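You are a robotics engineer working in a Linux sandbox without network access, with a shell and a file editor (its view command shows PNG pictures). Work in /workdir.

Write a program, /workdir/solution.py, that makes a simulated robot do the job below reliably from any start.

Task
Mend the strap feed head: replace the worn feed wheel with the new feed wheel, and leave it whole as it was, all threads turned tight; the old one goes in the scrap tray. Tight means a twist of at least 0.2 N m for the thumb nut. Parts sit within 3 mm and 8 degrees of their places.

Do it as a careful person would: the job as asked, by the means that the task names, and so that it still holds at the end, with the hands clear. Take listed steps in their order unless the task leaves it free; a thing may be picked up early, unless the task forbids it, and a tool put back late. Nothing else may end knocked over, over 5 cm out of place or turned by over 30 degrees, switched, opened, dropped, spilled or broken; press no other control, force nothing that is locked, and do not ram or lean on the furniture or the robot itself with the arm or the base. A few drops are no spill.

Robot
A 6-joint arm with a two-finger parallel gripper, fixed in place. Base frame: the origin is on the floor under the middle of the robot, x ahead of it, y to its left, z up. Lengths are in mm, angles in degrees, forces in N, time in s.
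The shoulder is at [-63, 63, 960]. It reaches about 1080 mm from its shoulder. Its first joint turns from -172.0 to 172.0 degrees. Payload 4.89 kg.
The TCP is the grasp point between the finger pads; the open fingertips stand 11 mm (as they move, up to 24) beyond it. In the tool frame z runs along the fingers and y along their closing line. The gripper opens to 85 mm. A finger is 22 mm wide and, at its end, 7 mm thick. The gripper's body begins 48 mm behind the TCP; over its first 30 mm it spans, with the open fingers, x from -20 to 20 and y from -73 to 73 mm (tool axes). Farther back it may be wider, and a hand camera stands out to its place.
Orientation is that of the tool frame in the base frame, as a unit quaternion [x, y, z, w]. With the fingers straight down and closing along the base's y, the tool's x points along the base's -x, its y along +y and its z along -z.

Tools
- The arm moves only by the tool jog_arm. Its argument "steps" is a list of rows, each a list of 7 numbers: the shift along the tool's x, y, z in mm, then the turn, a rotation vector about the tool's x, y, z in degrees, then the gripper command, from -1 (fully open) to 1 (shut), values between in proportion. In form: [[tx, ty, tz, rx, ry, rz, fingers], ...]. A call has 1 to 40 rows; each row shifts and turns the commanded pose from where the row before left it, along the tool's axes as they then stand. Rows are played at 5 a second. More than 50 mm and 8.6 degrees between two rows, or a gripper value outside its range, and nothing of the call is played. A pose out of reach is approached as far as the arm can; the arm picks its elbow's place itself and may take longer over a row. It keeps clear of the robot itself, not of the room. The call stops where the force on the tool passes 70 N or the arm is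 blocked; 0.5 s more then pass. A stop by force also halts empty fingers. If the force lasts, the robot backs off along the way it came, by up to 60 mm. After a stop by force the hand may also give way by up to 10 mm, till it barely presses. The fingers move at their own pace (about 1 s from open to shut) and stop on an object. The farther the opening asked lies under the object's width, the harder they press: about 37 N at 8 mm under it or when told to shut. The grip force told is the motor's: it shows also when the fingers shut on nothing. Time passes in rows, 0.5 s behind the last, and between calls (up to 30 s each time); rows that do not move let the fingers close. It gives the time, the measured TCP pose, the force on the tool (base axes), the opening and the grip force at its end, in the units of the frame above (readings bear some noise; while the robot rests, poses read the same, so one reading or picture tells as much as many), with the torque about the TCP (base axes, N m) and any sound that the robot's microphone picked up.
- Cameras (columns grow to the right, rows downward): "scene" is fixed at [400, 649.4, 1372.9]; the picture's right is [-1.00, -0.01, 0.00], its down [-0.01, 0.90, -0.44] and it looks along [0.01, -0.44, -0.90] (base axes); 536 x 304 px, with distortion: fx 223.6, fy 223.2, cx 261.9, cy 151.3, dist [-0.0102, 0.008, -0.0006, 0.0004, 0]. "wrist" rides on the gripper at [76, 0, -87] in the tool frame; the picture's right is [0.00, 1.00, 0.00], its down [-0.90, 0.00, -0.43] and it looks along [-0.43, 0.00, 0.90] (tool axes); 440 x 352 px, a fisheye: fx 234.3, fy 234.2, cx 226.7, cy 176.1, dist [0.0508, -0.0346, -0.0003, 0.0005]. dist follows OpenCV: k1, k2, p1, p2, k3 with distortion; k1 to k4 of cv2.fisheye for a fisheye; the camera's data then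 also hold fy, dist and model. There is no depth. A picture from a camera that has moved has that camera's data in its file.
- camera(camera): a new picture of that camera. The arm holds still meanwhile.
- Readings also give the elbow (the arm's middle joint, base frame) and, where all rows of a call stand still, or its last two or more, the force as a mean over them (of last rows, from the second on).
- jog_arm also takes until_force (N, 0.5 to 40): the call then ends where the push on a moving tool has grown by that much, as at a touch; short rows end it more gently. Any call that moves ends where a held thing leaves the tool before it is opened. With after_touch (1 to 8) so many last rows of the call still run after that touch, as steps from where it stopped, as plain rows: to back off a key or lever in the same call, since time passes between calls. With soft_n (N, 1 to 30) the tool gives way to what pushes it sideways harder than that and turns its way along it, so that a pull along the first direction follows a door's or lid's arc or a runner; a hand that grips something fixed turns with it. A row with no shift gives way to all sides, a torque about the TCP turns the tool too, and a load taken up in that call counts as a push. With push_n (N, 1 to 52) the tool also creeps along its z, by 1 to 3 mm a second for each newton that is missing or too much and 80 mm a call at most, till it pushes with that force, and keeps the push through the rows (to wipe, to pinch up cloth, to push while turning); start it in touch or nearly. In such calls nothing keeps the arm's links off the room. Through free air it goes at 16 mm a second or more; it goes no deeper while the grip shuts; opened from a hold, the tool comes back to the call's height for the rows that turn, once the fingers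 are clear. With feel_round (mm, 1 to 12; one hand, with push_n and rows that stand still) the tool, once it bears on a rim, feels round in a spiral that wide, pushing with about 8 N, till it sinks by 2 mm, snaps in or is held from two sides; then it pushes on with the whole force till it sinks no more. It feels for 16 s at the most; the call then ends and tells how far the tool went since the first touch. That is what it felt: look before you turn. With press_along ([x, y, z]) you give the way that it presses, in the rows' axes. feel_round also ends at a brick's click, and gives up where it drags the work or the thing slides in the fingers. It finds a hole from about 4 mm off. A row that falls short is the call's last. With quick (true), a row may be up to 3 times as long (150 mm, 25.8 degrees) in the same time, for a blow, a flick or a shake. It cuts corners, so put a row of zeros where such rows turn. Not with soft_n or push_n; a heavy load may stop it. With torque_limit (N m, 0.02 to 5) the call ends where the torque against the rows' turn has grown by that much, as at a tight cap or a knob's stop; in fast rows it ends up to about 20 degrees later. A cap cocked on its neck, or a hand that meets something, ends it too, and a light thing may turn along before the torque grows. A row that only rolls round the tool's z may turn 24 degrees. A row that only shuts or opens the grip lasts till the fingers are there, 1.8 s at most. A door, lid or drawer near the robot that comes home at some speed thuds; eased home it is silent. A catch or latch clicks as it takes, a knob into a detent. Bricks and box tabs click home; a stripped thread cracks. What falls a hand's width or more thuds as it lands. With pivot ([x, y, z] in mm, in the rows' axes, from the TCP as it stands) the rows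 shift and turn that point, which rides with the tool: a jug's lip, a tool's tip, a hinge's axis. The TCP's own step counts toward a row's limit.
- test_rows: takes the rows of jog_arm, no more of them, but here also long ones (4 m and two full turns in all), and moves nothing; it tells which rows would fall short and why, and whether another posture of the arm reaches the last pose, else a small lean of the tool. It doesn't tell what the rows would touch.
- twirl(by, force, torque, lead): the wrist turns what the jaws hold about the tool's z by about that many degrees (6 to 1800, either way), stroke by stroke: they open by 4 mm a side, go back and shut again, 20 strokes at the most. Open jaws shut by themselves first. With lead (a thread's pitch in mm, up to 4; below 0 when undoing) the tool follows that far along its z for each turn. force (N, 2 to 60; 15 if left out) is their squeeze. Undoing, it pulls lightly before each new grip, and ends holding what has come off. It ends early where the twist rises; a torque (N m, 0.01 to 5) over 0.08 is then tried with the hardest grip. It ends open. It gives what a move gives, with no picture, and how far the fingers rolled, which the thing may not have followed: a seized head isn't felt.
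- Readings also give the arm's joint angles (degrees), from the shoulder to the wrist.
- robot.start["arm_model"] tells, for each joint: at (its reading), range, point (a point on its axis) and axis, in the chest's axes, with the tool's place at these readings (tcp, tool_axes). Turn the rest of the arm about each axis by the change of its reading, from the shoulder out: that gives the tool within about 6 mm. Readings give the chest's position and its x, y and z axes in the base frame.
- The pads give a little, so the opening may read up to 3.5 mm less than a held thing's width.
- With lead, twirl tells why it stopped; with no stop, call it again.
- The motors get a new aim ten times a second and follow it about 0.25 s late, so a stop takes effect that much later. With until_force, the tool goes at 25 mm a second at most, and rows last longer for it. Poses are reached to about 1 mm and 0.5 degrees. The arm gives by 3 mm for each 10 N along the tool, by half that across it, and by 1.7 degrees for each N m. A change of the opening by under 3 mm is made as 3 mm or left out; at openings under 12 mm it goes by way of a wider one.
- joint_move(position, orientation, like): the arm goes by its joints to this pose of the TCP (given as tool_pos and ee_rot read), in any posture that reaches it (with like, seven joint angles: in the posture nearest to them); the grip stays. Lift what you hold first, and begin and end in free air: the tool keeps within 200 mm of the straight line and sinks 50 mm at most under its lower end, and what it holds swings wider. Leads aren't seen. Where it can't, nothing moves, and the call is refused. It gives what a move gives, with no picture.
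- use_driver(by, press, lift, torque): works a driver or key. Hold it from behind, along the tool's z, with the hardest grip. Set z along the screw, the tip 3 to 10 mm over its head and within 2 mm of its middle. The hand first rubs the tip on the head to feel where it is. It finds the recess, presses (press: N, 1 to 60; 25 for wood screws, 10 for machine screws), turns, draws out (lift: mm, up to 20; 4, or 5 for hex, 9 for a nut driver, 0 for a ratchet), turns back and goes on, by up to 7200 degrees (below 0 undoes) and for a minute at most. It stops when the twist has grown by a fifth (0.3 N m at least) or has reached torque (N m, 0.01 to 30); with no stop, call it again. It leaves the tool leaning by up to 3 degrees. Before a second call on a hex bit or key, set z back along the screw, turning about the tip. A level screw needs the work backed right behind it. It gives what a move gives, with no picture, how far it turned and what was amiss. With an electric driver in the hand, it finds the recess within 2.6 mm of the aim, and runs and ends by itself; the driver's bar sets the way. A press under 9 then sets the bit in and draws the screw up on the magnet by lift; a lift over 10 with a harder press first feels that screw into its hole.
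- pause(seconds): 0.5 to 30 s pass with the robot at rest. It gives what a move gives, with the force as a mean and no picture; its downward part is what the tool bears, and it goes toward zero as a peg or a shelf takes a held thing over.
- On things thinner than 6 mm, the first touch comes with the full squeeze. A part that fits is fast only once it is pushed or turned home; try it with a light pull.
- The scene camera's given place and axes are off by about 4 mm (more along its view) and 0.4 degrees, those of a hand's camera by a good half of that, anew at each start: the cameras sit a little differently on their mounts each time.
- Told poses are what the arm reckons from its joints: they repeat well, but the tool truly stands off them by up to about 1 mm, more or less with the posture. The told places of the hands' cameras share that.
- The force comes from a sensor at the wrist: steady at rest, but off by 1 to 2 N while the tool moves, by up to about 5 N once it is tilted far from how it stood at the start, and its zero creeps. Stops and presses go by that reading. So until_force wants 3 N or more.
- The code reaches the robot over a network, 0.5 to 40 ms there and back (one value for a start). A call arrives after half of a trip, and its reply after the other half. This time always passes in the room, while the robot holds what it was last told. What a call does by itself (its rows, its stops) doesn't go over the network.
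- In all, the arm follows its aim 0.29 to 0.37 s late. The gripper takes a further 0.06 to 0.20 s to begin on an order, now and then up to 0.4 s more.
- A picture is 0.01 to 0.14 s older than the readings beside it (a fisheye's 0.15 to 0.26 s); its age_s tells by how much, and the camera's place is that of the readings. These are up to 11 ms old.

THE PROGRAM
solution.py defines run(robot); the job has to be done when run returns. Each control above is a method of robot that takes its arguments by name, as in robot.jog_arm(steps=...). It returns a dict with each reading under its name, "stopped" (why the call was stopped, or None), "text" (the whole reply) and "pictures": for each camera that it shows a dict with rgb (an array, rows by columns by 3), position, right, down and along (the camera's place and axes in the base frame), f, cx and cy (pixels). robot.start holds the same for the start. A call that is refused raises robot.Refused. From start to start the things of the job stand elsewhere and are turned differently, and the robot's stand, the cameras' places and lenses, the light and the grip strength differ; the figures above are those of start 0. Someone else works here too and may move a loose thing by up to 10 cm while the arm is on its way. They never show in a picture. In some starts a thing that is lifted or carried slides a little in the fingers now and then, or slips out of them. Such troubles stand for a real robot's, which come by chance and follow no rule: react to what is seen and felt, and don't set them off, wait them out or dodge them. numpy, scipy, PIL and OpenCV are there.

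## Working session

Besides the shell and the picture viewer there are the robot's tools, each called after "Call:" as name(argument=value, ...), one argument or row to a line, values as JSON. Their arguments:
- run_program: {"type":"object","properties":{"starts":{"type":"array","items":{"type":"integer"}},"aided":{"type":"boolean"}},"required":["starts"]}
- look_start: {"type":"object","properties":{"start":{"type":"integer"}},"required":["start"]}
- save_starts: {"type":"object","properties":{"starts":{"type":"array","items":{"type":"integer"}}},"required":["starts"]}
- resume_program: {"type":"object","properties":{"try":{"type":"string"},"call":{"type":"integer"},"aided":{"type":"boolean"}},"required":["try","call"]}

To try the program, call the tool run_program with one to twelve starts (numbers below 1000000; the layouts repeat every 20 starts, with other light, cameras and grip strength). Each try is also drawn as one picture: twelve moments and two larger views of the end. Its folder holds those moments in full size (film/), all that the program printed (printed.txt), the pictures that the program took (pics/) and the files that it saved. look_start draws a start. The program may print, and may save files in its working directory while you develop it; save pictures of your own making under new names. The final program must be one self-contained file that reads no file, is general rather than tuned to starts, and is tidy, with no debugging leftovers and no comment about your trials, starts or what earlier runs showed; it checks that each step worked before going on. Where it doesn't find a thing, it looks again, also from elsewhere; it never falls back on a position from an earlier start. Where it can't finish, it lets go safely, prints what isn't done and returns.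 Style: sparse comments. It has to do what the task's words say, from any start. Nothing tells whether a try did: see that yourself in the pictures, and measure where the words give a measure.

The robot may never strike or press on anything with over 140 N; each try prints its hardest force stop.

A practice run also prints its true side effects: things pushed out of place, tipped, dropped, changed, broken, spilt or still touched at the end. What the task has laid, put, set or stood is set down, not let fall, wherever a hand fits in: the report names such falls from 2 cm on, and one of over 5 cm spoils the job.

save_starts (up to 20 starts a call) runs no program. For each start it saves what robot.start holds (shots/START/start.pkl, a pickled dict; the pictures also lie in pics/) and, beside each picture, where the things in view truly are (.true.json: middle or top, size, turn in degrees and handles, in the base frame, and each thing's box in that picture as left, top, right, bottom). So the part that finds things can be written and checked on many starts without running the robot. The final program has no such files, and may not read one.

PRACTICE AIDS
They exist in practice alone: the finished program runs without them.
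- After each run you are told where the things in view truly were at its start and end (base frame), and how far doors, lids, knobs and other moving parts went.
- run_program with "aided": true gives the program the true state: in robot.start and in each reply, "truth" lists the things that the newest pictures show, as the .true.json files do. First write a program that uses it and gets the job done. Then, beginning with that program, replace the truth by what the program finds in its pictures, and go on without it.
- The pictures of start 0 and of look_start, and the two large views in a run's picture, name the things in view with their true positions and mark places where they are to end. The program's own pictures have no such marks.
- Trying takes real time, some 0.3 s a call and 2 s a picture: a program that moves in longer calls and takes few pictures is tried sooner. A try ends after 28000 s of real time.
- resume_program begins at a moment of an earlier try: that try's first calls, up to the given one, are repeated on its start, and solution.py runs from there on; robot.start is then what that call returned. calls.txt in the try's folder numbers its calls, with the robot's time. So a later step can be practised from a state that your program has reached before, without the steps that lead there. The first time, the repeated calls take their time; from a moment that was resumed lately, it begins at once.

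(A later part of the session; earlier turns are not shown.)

View /workdir/dev/a.png

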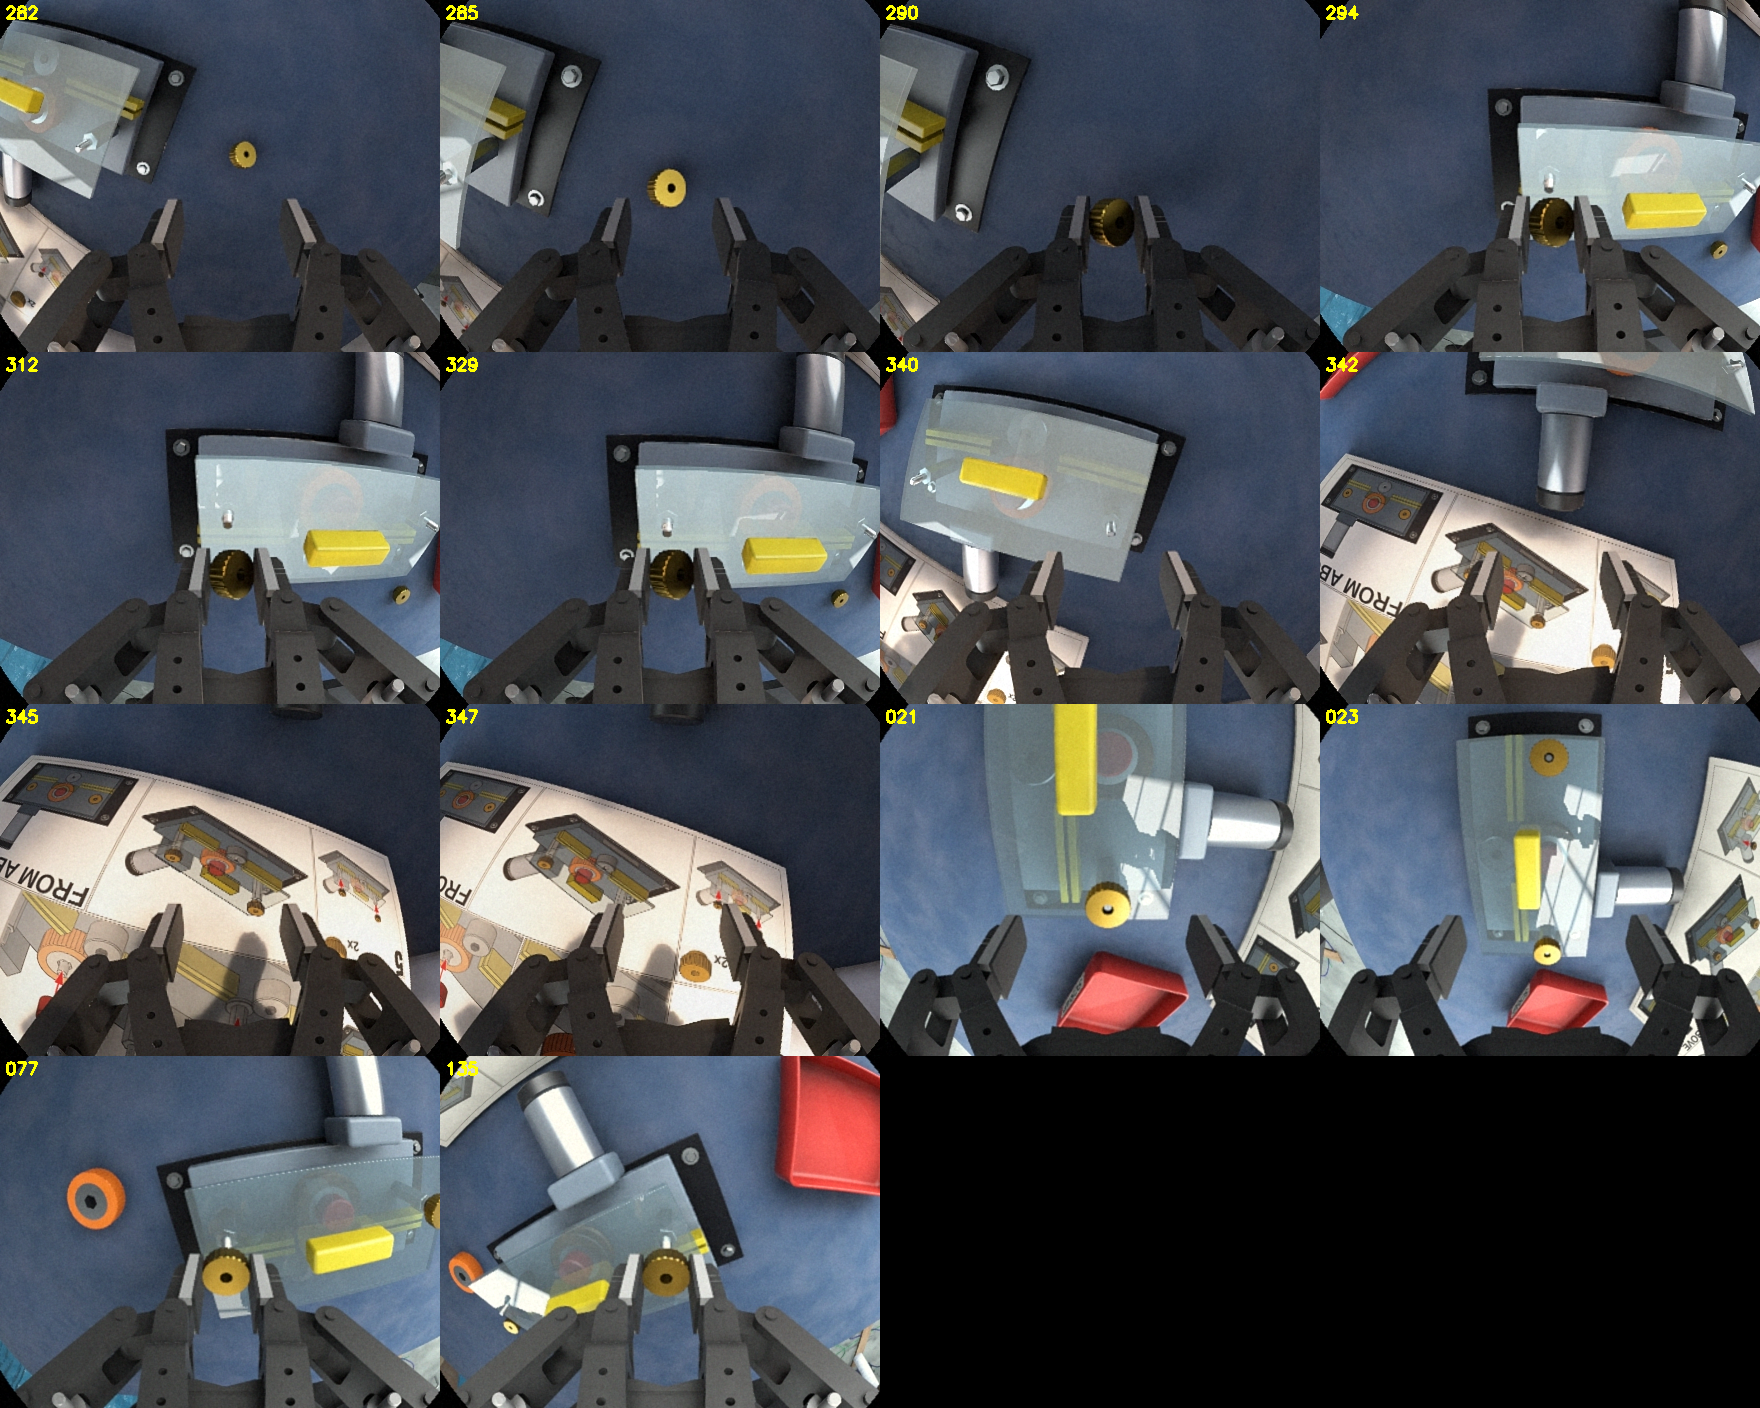

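```bash
cd /workdir; F='s/ \+/ /g; s/feed wh[^;]*; //; s/shaft c[^;]*; //; s/thumb[^;]*;//g; s/guard [^;]*; //; s/leaflet[^;]*//; s/\.0\b//g; s/stopped in row/@/; s/the force on the tool changed.*/touch/; s/hold None at None//'; awk '/> lift_off <worn/{c=1} c' runs/015_start33/log.txt | grep "#\|< spot\|look_at_held [0-9]\|< in_tray\|< set_d" | sed -e "$F" | cut -c1-170 | sed -n '7,32p'; for s in 20 21 28; do echo == $s; grep -B3 -A32 "> tighten" runs/015_start$s/log.txt | awk '/> tighten/{printf "\n T: "} /rz330/{match($0,/Mz [^ ]+/); printf "\nstroke %s", substr($0,RSTART,RLENGTH); match($0,/ j [^ ]+/); printf "%s", substr($0,RSTART,RLENGTH)} / rz2 /{match($0,/Mz [^ ]+/); printf "%s ", substr($0,RSTART+3,RLENGTH-3)}'; echo; done
```

```text
 #149 PIC   worn fe [622, -409, 804] y-135 t4; scrap t [434, -615, 744] y-160 tNone; ; scrap t [434, -615, 757] y-160 t0
 < look_at_held 7.603453162872775 hold [ -7.5 1.25 -24. 4.93] at [ 617.07 -402.72 803. -40. ]
 #150 t288 n4 dz-52.9 rz0 p [621.2, -410, 880.2] F [-0.3, -0.9, -1.5] Mz -0.04 gap 56 49 j -2 
 #151 t292 n15 dz-50.1 rz25 p [453.2, -686.1, 930] F [-0.5, -0.8, -1.3] Mz -0.03 gap 56 49 j 0 
 #152 PIC   worn fe [454, -685, 907] y-160 t4; scrap t [434, -615, 744] y-160 tNone; scrap t [434, -615, 757] y-160 t0; 
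 < spot [ 432.95 -615.16 740. 20.67] hold [ -7.5 1.25 -24. 4.93] at [ 451.82 -678.62 906. -65.12]
 #153 t294 n5 dz49.9 rz-1 p [433.9, -622.9, 880.2] F [-0.8, -0.5, -0.9] Mz -0.04 gap 56 49 j 0 
 #154 t295 n4 dz67.1 rz-0 p [434.6, -622.7, 813] F [-0.3, -0.9, -1] Mz -0.03 gap 56 49 j 0 
 #155 PIC   worn fe [435, -622, 790] y-160 t4; scrap t [434, -615, 744] y-160 tNone; scrap t [434, -615, 757] y-160 t0; 
 < in_tray True
 #156 t297 n4 dz-67 rz0 p [434.7, -622.4, 879.5] F [-1.1, -0.8, -1.8] Mz -0.03 gap 56 49 j 0 
 #157 t298 n2 dz-0.1 rz-0 p [434.7, -622.4, 879.4] F [-0.9, -0.7, -1.9] Mz -0.03 gap 56 48 j 0 
 #158 t299 n4 dz69.8 rz-0 p [434.9, -622.4, 810.1] F [-0.8, -0.8, -1] Mz -0.01 gap 56 49 j 0 
 #159 t302 n10 dz36 rz0 {'until_force': 6} p [434.8, -622.7, 779.3] F [-0.6, -1, 0.6] Mz -0.01 gap 56 48 j 0 @ 10: touch
 < set_down False hold [ -7.5 1.25 -24. 4.93] at [ 433.33 -615.24 755.3 -64.46]
 #160 t304 n6 dz-100.9 rz-0 p [434.7, -622.4, 880.3] F [-0.3, -1.1, -1.2] Mz -0.04 gap 56 49 j 0 
 #161 t305 n5 dz-49.8 rz0 p [458.4, -683.3, 930.2] F [-0.2, -0.6, -1.5] Mz -0.02 gap 56 49 j 0 
 #162 PIC   worn fe [459, -683, 907] y-160 t4; scrap t [434, -615, 744] y-160 tNone; scrap t [434, -615, 757] y-160 t0; 
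 < spot [ 433.29 -615.06 740. 20.67] hold [ -7.5 1.25 -24. 4.93] at [ 456.93 -675.84 906.2 -64.46]
 #163 t307 n5 dz50 rz-0 p [434.2, -622.5, 880.1] F [0, -1.3, -1] Mz -0.02 gap 56 49 j 0 
 #164 t308 n4 dz67 rz-0 p [434.6, -622.4, 812.9] F [-0.2, -0.9, -0.3] Mz -0.01 gap 56 48 j 0 
 #165 PIC   worn fe [435, -622, 789] y-160 t4; scrap t [434, -615, 744] y-160 tNone; scrap t [434, -615, 757] y-160 t0; 
 < in_tray True
 #166 t310 n4 dz-67 rz0 p [434.6, -622.2, 880.2] F [-0.3, -0.6, -1.2] Mz -0.03 gap 56 49 j 0 
 #167 t311 n2 dz0 rz-0 p [434.6, -622.2, 880.1] F [-0.6, -0.5, -1.4] Mz -0.04 gap 56 49 j 0 
 #168 t312 n4 dz70 rz-0 p [435, -622.4, 810.1] F [0, -0.7, -0.5] Mz -0.01 gap 56 48 j 0 
== 20

stroke Mz -0.07 j -134
 T: 0.07 0.09 0.1 0.06 0.14 0.09 0.2 0.18 0.25 0.26 0.23 0.2 0.05 0.14 0.11 -0.02 0.12 0.22 0.27 0.32 
stroke Mz -0.08 j -130
 T: 0.1 0.04 0.06 0.09 0.11 0.17 0.11 0.17 0.32 0.21 0.16 0.31 0.24 0.23 0.2 0.21 0.18 0.07 0.07 0.13 0.18 0.29 0.39 
== 21

stroke Mz -0.08 j -127
 T: 0.14 0.12 0.15 0.19 0.23 0.26 0.27 0.36 
stroke Mz -0.37 j -127
 T: 0.43 
== 28

stroke Mz -0.17 j -130
 T: 0.14 0.09 0.12 0.15 0.21 0.19 0.28 0.19 0.19 0.17 0.16 0.12 0.16 0.09 0.15 0.19 0.33 0.36 
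stroke Mz -0.04 j -128
 T: 0.05 0.05 0.05 0.09 0.13 0.17 0.12 0.15 0.2 0.18 0.24 0.18 0.35 0.25 0.27 0.19 0.27 0.13 0.15 0.08 0.13 0.03 0.17 0.21 0.31 
stroke Mz -0.41 j -162
 T: 0.25 0.14 0.21 0.17 0.1 0.1 0.15 0.14 0.05 0.11 0.22 0.35 0.36 
```

```bash
cd /workdir/dev; cat build.sh; wc -l s1_vision.py s2_arm.py s3_job.py dbg.py; cat s1_vision.py
```

```text
#!/bin/bash
cd /workdir
cat dev/s1_vision.py dev/s2_arm.py dev/s3_job.py > dev/sol.py
if [ "$1" = final ]; then cp dev/sol.py solution.py; else
 (cat dev/sol.py; echo "_QUIET=('on_head','stud','bare','explains','obstacles','grasp_gap','held_pose','tool_pose','steps','guard_yaw','view_from','carry_over','set_head','swing_to','let_go','support','levels')"; cat dev/dbg.py $1) > solution.py; fi
python3 -m py_compile solution.py && wc -l dev/sol.py
  260 s1_vision.py
  160 s2_arm.py
  616 s3_job.py
   41 dbg.py
 1077 total
"""Replace the worn feed wheel of the strap feed head.

A part's pose is (x, y, z, yaw) of the middle of its underside, in mm and degrees.
The head's frame has its origin on the shaft, x towards the motor and y along the two studs.
"""
import math
from dataclasses import dataclass

import cv2
import numpy as np
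from scipy.optimize import least_squares
from scipy.spatial.transform import Rotation

TABLE = 740.0
TRAVEL = 880.0
SURVEY = 1080.0

WHEEL_SEAT = TABLE + 23.0
CAP_SEAT = TABLE + 43.0
GUARD_SEAT = TABLE + 64.0
NUT_SEAT = TABLE + 69.0
STUD_Y = 82.0
HANDLE_X = -14.0
THREAD_PITCH = 1.0
TIGHT = 0.29


class Trouble(Exception):
    """A step cannot be finished."""


class Slipped(Exception):
    """The held part has left the fingers."""


def wrap(angle, period=360.0):
    return (angle + period / 2) % period - period / 2


def turned(xy, yaw):
    c, s = math.cos(math.radians(yaw)), math.sin(math.radians(yaw))
    return np.asarray(xy, float) @ np.array([[c, s], [-s, c]])


def distance(a, b):
    return math.hypot(a[0] - b[0], a[1] - b[1])


# ---------------------------------------------------------------- shapes

def circle(radius, z, weight, at=(0.0, 0.0), foot=False, count=36):
    """Edge samples (x, y, z, normal x, normal y, weight, foot); a foot shows only on the camera's side."""
    angles = np.linspace(0, 2 * np.pi, count, endpoint=False)
    return np.array([[at[0] + radius * c, at[1] + radius * s, z, c, s, weight / count, foot]
                     for c, s in zip(np.cos(angles), np.sin(angles))])


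def polygon(corners, z, weight, foot=False, count=7):
    rows = []
    for a, b in zip(corners, np.roll(corners, -1, axis=0)):
        side = b - a
        normal = np.array([side[1], -side[0]]) / np.linalg.norm(side)
        rows += [[*(a + t * side), z, *normal, weight / count / len(corners), foot]
                 for t in np.linspace(0.18, 0.82, count)]
    return np.array(rows)


def rectangle(half_x, half_y):
    return np.array([[1, 1], [-1, 1], [-1, -1], [1, -1]]) * (half_x, half_y)


@dataclass(frozen=True, eq=False)
class Kind:
    half: tuple         # half length and width of the footprint
    height: float
    symmetry: float     # turn after which it looks the same, 0 if round
    hues: tuple
    patch: tuple        # coloured area: half length, half width, radius left out in the middle
    outline: np.ndarray
    width: float = 0.0  # between the pads
    grip: float = 0.0   # height of the TCP over its underside when held
    shiny: bool = False


HEXAGON = np.array([turned((7.2, 0), 60 * k) for k in range(6)])
GUARD_HOLES = np.vstack([circle(4.0, 5, 0.5, (-HANDLE_X, side * STUD_Y), count=18) for side in (1, -1)])

NUT = Kind((13, 13), 15.3, 0, (26, 62), (12, 12, 4), width=26, grip=28.5, shiny=True,
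           outline=np.vstack([circle(12.6, 15.3, 0.45), circle(3.3, 15.3, 0.4, count=24),
                              circle(12.6, 0, 0.3, foot=True)]))
CAP = Kind((13, 13), 16.5, 0, (-20, 12), (12, 12, 0), width=26, grip=26.0,
           outline=np.vstack([circle(12.6, 16, 0.7), circle(12.8, 0, 0.6, foot=True)]))
WHEEL = Kind((28, 28), 20, 60, (11, 36), (27, 27, 20), width=56, grip=24.0,
             outline=np.vstack([circle(27.7, 20, 0.25), circle(18, 20.4, 0.3), polygon(HEXAGON, 20.4, 0.4, count=5),
                                circle(27.7, 0, 0.1, foot=True)]))
GUARD = Kind((54, 100), 25, 180, (42, 72), (8, 27, 0), width=18, grip=32.0,
             outline=np.vstack([polygon(rectangle(9, 28), 23.5, 0.6), polygon(rectangle(9, 28), 5, 0.3, foot=True),
                                polygon(rectangle(54, 100), 5, 0.25), GUARD_HOLES * (1, 1, 1, 1, 1, 0.3, 1)]))
TRAY = Kind((75, 60), 35, 180, (-20, 12), (70, 55, 30),
            outline=np.vstack([polygon(rectangle(75, 60), 34, 0.8), polygon(rectangle(73, 58), 0, 0.4, foot=True)]))

# The closed head as seen from above: the guard with a thumb nut over each hole.
HEAD_OUTLINE = np.vstack([GUARD.outline] + [NUT.outline + (-HANDLE_X, side * STUD_Y, NUT_SEAT - GUARD_SEAT, 0, 0, 0, 0)
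                                            for side in (1, -1)])
HEAD_OUTLINE[:, 5] /= 3


# ---------------------------------------------------------------- vision

class View:
    """A picture with its camera's position and axes (right, down, along)."""

    def __init__(self, picture, position=None, axes=None):
        self.picture = picture
        self.rgb = cv2.GaussianBlur(np.float32(picture['rgb']) / 255, (0, 0), 0.6)
        self.position = np.array(picture['position'] if position is None else position, float)
        self.axes = np.array([picture[k] for k in ('right', 'down', 'along')] if axes is None else axes, float)

    def corrected(self, error):
        """The view with the camera shifted (mm) and turned (degrees) along its own axes."""
        turn = Rotation.from_rotvec(np.radians(error[3:])).as_matrix()
        return View(self.picture, self.position + error[:3] @ self.axes, turn @ self.axes)

    def relative_to(self, origin, rotation):
        matrix = rotation.as_matrix()
        return View(self.picture, (self.position - origin) @ matrix, self.axes @ matrix)

    def pixels(self, points):
        x, y, z = np.moveaxis((points - self.position) @ self.axes.T, -1, 0)
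        k = self.picture['dist']
        radius = np.hypot(x, y) + 1e-9
        if self.picture['model'] == 'fisheye':
            t = np.arctan2(radius, z)
            scale = t * np.polyval([k[3], k[2], k[1], k[0], 1], t * t) / radius
        else:
            t = np.minimum(radius / np.maximum(z, 1e-6), 2.0)
            scale = t * np.polyval([k[4], k[1], k[0], 1], t * t) / radius
        return (np.float32(self.picture['f'] * scale * x + self.picture['cx']),
                np.float32(self.picture['fy'] * scale * y + self.picture['cy']))

    def colours(self, points):
        """Colours at a 2-D array of points, and which of these lie in the picture."""
        u, v = self.pixels(points)
        inside = (u >= 0) & (v >= 0) & (u <= self.rgb.shape[1] - 1) & (v <= self.rgb.shape[0] - 1)
        return cv2.remap(self.rgb, u, v, cv2.INTER_LINEAR), inside

    def pixel_size(self, point):
        return float(np.linalg.norm(self.position - point[:3]) / self.picture['f'])


def level_grid(centre, half, step, z):
    ticks = np.arange(-half, half + step / 2, step)
    x, y = np.meshgrid(centre[0] + ticks, centre[1] + ticks)
    return np.dstack([x, y, np.full_like(x, z)])


def coloured(rgb, kind):
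    hue, saturation, value = cv2.split(cv2.cvtColor(rgb, cv2.COLOR_RGB2HSV))
    hue = wrap(hue)
    mask = (hue > kind.hues[0]) & (hue < kind.hues[1]) & (saturation > 0.22) & (value > 0.1)
    if kind.shiny:
        mask |= (value > 0.8) & (rgb[..., 0] >= 0.97 * rgb[..., 2])
    return mask


def patch_filter(kind, yaw, step):
    """Positive over the kind's coloured area and negative in a band around it."""
    half_x, half_y, hole = kind.patch
    reach = step * math.ceil((math.hypot(half_x, half_y) + 16) / step)
    x, y = np.moveaxis(turned(level_grid((0, 0), reach, step, 0)[..., :2], -yaw), -1, 0)
    radius = np.hypot(x, y)
    beyond = radius - half_x if half_x == half_y else np.maximum(abs(x) - half_x, abs(y) - half_y)
    area, band = (beyond <= 0) & (radius >= hole), (beyond > 7) & (beyond < 15)
    return np.float32(area / area.sum() - band / band.sum())


def blobs(view, kind, centre, half, z, least=0.5):
    """Rough poses, best first, of things of the kind's colour and size standing at height z."""
    step = max(2.0, min(kind.patch[:2]) / 10, half / 300)
    grid = level_grid(centre, half, step, z + 0.75 * kind.height)
    rgb, inside = view.colours(grid)
    mask = np.float32(coloured(rgb, kind) & inside)
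    yaws = np.arange(0, 180, 12.0) if kind.symmetry == 180 else np.zeros(1)
    maps = np.array([cv2.filter2D(mask, -1, patch_filter(kind, yaw, step), borderType=cv2.BORDER_CONSTANT)
                     for yaw in yaws])
    score, found = maps.max(axis=0), []
    while score.max() > least and len(found) < 8:
        row, column = np.unravel_index(score.argmax(), score.shape)
        pose = np.array([*grid[row, column, :2], z, yaws[maps[:, row, column].argmax()]])
        found.append((pose, float(score[row, column])))
        score[np.linalg.norm(grid[..., :2] - pose[:2], axis=-1) < 1.6 * min(kind.patch[:2]) + step] = 0
    return found


def contrast(view, outline, poses):
    """How strongly the picture shows the outline's edges, for each of the poses."""
    yaw = np.radians(poses[:, 3:4])
    c, s = np.cos(yaw), np.sin(yaw)
    x, y, z, normal_x, normal_y, weight, foot = outline.T
    points = np.dstack([c * x - s * y, s * x + c * y, z + 0 * c]) + poses[:, None, :3]
    normals = np.dstack([c * normal_x - s * normal_y, s * normal_x + c * normal_y, 0 * z * c])
    hidden = (foot > 0) & (((view.position - points) * normals).sum(axis=-1) < 0)
    across = normals * 1.2 * view.pixel_size(poses[0])
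    (outer, outer_seen), (inner, inner_seen) = view.colours(points + across), view.colours(points - across)
    step = np.linalg.norm(outer - inner, axis=-1) * outer_seen * inner_seen * ~hidden
    return np.sqrt(step) @ weight


def fit(views, outline, pose, span):
    """The pose within +-span that fits the pictures best, and its score."""
    best, span = np.array(pose, float), np.array(span, float)
    pixel = min(view.pixel_size(best) for view in views)
    lever = np.hypot(outline[:, 0], outline[:, 1]).max()
    step = 1.6 * pixel * np.array([1, 1, 1.5, min(8.0, math.degrees(1 / lever) * 3)])
    for _ in range(4):
        ticks = [np.linspace(-s, s, 2 * min(12, math.ceil(s / d)) + 1) for s, d in zip(span, step)]
        poses = best + np.stack(np.meshgrid(*ticks), axis=-1).reshape(-1, 4)
        scores = np.mean([contrast(view, outline, poses) for view in views], axis=0)
        best = poses[scores.argmax()]
        span = np.array([t[1] - t[0] if len(t) > 1 else 0.0 for t in ticks])
        step = np.maximum(span / 2, 1e-6)
    return best, float(scores.max())


def find_head(view, centre):
    """Pose of the guard on the closed head, or None."""
    fits = [fit([view], HEAD_OUTLINE, pose + (0, 0, 0, flip), (8, 10, 0, 9))
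            for pose, _ in blobs(view, GUARD, centre, 450, GUARD_SEAT, 0.4)[:4] for flip in (0, 180)]
    for pose, _ in sorted(fits, key=lambda result: -result[1]):
        nuts = [[*(pose[:2] + turned((-HANDLE_X, side * STUD_Y), pose[3])), NUT_SEAT] for side in (1, -1)]
        if all(share(view, NUT, nut) > 0.4 for nut in nuts):
            return pose
    return None


def share(view, kind, pose):
    """How much of a round part's top has the colour of its kind."""
    ring = circle((kind.patch[0] + kind.patch[2]) / 2, kind.height, 1)[None, :, :3] + pose[:3]
    rgb, inside = view.colours(ring)
    return float((coloured(rgb, kind) & inside).mean())


def calibrate(sightings, guard):
    """Error of the wrist camera's mount and the guard's pose, from views of the two nuts."""
    def misses(values):
        turn = Rotation.from_rotvec(np.radians(values[3:6])).as_matrix()
        rows = [values[:3] / 2.5, values[3:6] / 0.25]
        for view, side, nut in sightings:
            top = nut[:3] + (0, 0, NUT.height)
            ray = view.axes @ (top - view.position) @ turn @ view.axes
            origin = view.position + values[:3] @ view.axes
            seen = origin + ray * (top[2] - origin[2]) / ray[2]
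            expected = values[6:8] + turned((-HANDLE_X, side * STUD_Y), values[8])
            rows.append((seen[:2] - expected) / (0.6 * view.pixel_size(top)))
        return np.concatenate(rows)

    result = least_squares(misses, [0, 0, 0, 0, 0, 0, guard[0], guard[1], guard[3]], loss='soft_l1')
    result = least_squares(misses, result.x, loss='cauchy')
    pose = np.array([*result.x[6:8], GUARD_SEAT, result.x[8]])
    return result.x[:6], pose, float(np.median(abs(result.fun[6:])))
```

```bash
cd /workdir/dev; cat s2_arm.py; cat dbg.py
```

```text
# ---------------------------------------------------------------- arm

DOWN = Rotation.from_quat([0, 1, 0, 0])
GIVE = np.array([0.15, 0.15, 0.3])  # mm for each N along the tool's axes
OPEN = 85.0


def bearing(xy):
    """Heading of the arm's plane, and the distance in it, with the tool over this point."""
    x, y = xy[0] - 60.0, xy[1]
    radius = math.sqrt(max(x * x + y * y - 134.0 ** 2, 1.0))
    return math.degrees(math.atan2(y, x) - math.atan2(134.0, radius)), radius


def lean_needed(position):
    """Degrees by which the tool has to point outwards to reach the position."""
    radius = bearing(position)[1]
    for lean in range(50):
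        c, s = math.cos(math.radians(lean)), math.sin(math.radians(lean))
        if math.hypot(radius - 242 * s - 100 * c, position[2] - 960 + 242 * c - 100 * s) < 803:
            return float(lean)
    raise Trouble('a place is out of reach')


def orientation(yaw, tilt):
    return Rotation.from_rotvec(np.radians(tilt)) * Rotation.from_rotvec([0, 0, math.radians(yaw)]) * DOWN


class Arm:
    """Moves the tool in the base frame. The rows are relative, so it keeps track of the commanded pose."""

    def __init__(self, robot):
        self.robot, self.reading = robot, robot.start
        self.asked_gap = min(self.gap, OPEN)
        self.held_width = None
        camera = View(robot.start['pictures']['wrist'])
        self.camera_mount = camera.axes @ (camera.position - self.position)
        self.camera_error = np.zeros(6)
        self.resync()

    @property
    def position(self):
        return np.array(self.reading['tool_pos'], float)

    @property
    def rotation(self):
        return Rotation.from_quat(self.reading['ee_rot'])

    @property
    def force(self):
        return np.array(self.reading['ft_force'], float)

    @property
    def twist(self):
        return self.reading['moment'][2]

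    @property
    def gap(self):
        return self.reading['finger_gap']

    @property
    def spin(self):
        return self.reading['joint angles'][-1]

    def resync(self):
        self.aim_rotation = self.rotation
        self.aim = self.position - self.rotation.apply(GIVE * self.rotation.inv().apply(self.force))
        self.samples = 1

    def attitude(self, rotation=None):
        """Yaw, unwrapped by the wrist's joint, and tilt from the vertical as a rotation vector."""
        rotation = self.aim_rotation if rotation is None else rotation
        axis = np.cross([0, 0, -1], rotation.apply([0, 0, 1]))
        tilt = np.degrees(axis / np.sinc(math.asin(min(np.linalg.norm(axis), 1.0)) / math.pi))
        level = Rotation.from_rotvec(np.radians(-tilt)) * rotation * DOWN.inv()
        rough = self.reading['joint angles'][0] - self.spin
        return rough + wrap(math.degrees(level.as_rotvec()[2]) - rough), tilt

    def jog(self, rows, gaps=None, **options):
        """Plays rows of (shift, turn); true if the call was stopped."""
        gaps = [self.asked_gap] * len(rows) if gaps is None else gaps
        for first in range(0, len(rows), 40):
            steps = [[*map(float, row), float(np.clip(1 - 2 * gap / OPEN, -1, 1))]
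                     for row, gap in zip(rows[first:first + 40], gaps[first:])]
            self.reading = self.robot.jog_arm(steps=steps, **options)
            self.asked_gap = gaps[first + len(steps) - 1]
            for step in steps:
                self.aim = self.aim + self.aim_rotation.apply(step[:3])
                self.aim_rotation = self.aim_rotation * Rotation.from_rotvec(np.radians(step[3:6]))
            stopped = bool(self.reading['stopped']) or 'out of reach' in self.reading['text']
            if stopped or {'push_n', 'pivot'} & set(options) or np.linalg.norm(self.aim - self.position) > 8:
                self.resync()
            if self.held_width and self.gap < self.held_width - 6:
                self.held_width = None
                raise Slipped()
            if stopped:
                return True
        return False

    def rest(self, rows=2):
        self.jog([np.zeros(6)] * rows)

    def set_gap(self, gap):
        self.jog([np.zeros(6)], [gap])

    def path(self, position, yaw, lean, stride):
        """Rows to the pose; the wrist's last joint stays within its range."""
        position = np.array(position, float)
        heading = bearing(position)[0]
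        yaw_now, tilt_now = self.attitude()
        yaw = yaw_now if yaw is None else heading - np.clip(wrap(heading - yaw), -172, 172)
        lean = lean_needed(position) if lean is None else lean
        tilt = np.array([*turned((0, -lean), heading), 0])
        count = max(1, math.ceil(np.linalg.norm(position - self.aim) / stride),
                    math.ceil(np.linalg.norm(tilt - tilt_now) / 4))
        start_yaw = yaw - np.clip(yaw - yaw_now, -7 * count, 7 * count)
        rows = rolls(yaw_now - start_yaw) if abs(start_yaw - yaw_now) > 1e-6 else []
        turns = [orientation(start_yaw + t * (yaw - start_yaw), tilt_now + t * (tilt - tilt_now))
                 for t in np.linspace(0, 1, count + 1)]
        return rows + [np.r_[a.inv().apply((position - self.aim) / count), np.degrees((a.inv() * b).as_rotvec())]
                       for a, b in zip(turns, turns[1:])]

    def move(self, position, yaw=None, lean=None, gap=None, exact=False):
        """Through free air; at the end the arm stands still."""
        for _ in range(3):
            rows = self.path(position, yaw, lean, 25 if self.held_width else 40) + [np.zeros(6)]
            if self.jog(rows, None if gap is None else [gap] * len(rows)):
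                raise Trouble('the arm was stopped on its way: %s' % self.reading['stopped'])
            self.samples = min(self.samples + 1, 4)
            self.aim = self.aim + (self.position - self.aim) / self.samples
            self.aim_rotation = self.aim_rotation * Rotation.from_rotvec(
                (self.aim_rotation.inv() * self.rotation).as_rotvec() / self.samples)
            if not exact or np.linalg.norm(self.position - position) < 0.9:
                return

    def feel(self, position, force, stride=2.0, yaw=None, lean=0.0):
        """Moves until the push has grown by force; true if it touched."""
        return self.jog(self.path(position, yaw, lean, stride), until_force=force)

    def lower(self, z, force, stride=2.0):
        return self.feel([*self.aim[:2], z], force, stride)

    def rise(self, z=TRAVEL):
        if self.aim[2] < z - 1:
            lean = np.linalg.norm(self.attitude()[1])
            target = [*self.aim[:2], z]
            self.move(target, lean=max(lean if lean > 2 else 0.0, lean_needed(target)))

    def look(self):
        view = View(self.robot.camera(camera='wrist')['pictures']['wrist'])
        view.position = self.position + self.camera_mount @ view.axes
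        return view.corrected(self.camera_error)


def rolls(angle, sink=0.0, most=24.0):
    """Rows that roll the tool clockwise (seen from above) and lower it."""
    count = max(1, math.ceil(abs(angle) / most))
    return [np.array([0, 0, sink, 0, 0, angle]) / count] * count


# ---- development logging
import json as _json, traceback as _tb, pickle as _pk
np.set_printoptions(suppress=True, linewidth=220, precision=2)
_log = open('log.txt', 'w'); _state = {'n': 0, 'depth': 0}
def _L(*a): print(' ' * _state['depth'], *a, file=_log, flush=True)
def _fmt(v):
    if isinstance(v, Part): return '<%s %s>' % (v.name, v.pose)
    if isinstance(v, View): return '<view>'
    if callable(v): return '<f>'
    return str(v)
def _trace(cls, name):
    f = getattr(cls, name); static = isinstance(cls.__dict__[name], staticmethod)
    def g(*a, **k):
        _L('>', name, *[_fmt(v) for v in (a if static else a[1:])]); _state['depth'] += 1
        try: r = f(*a, **k)
        finally: _state['depth'] -= 1
        _L('<', name, _fmt(r), *([] if static else ['hold', a[0].hold if a[0].held else None, 'at', a[0].held_pose() if a[0].held else None])); return r
    setattr(cls, name, staticmethod(g) if static else g)
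for _n in list(Job.__dict__):
    if callable(getattr(Job, _n)) and not _n.startswith('_') and _n not in _QUIET: _trace(Job, _n)
class _Spy:
    def __init__(s, r): s.r = r; s.start = r.start; s.Refused = r.Refused
    def jog_arm(s, **k):
        _state['n'] += 1; r = s.r.jog_arm(**k); st = np.array(k['steps'])
        extra = [x for x in r['text'].split('\n') if x.split(':')[0] not in ('time_s','tool_pos','ee_rot','ft_force','moment','finger_gap','grasp_force','joint angles','elbow','chest position','chest axes',"joints allow a turn about the tool's z of",'mean force','truth') and not x.startswith('stopped')]
        _L('#%d t%.0f' % (_state['n'], r['time_s']), 'n%d dz%.1f rz%.0f' % (len(st), st[:, 2].sum(), st[:, 5].sum()), {a: b for a, b in k.items() if a != 'steps'} or '', 'p', r['tool_pos'], 'F', r['ft_force'], 'Mz', r['moment'][2], 'gap', r['finger_gap'], round(r['grasp_force']), 'j', round(r['joint angles'][-1]), (r['stopped'] or '')[:70], [x[:150] for x in extra] or '')
        return r
    def camera(s, **k):
        _state['n'] += 1; r = s.r.camera(**k)
        _L('#%d PIC' % _state['n'], '; '.join('%s %s y%s t%s' % (t['name'][:7], t.get('centre') or t.get('top'), t.get('yaw'), t.get('tilt')) for t in r.get('truth') or []))
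        return r
_run = run
_init = Job.__init__
def _init2(self, robot): _init(self, robot); _state['job'] = self
Job.__init__ = _init2
def run(robot):
    try: _run(_Spy(robot))
    except Exception: print(_tb.format_exc()[-900:])
    j = _state['job']; _L('END head', j.head, 'cam', j.arm.camera_error); _pk.dump((j.head, j.arm.camera_error), open('cal.pkl', 'wb')); print('t', j.arm.reading['time_s'], 'calls', _state['n'])
```

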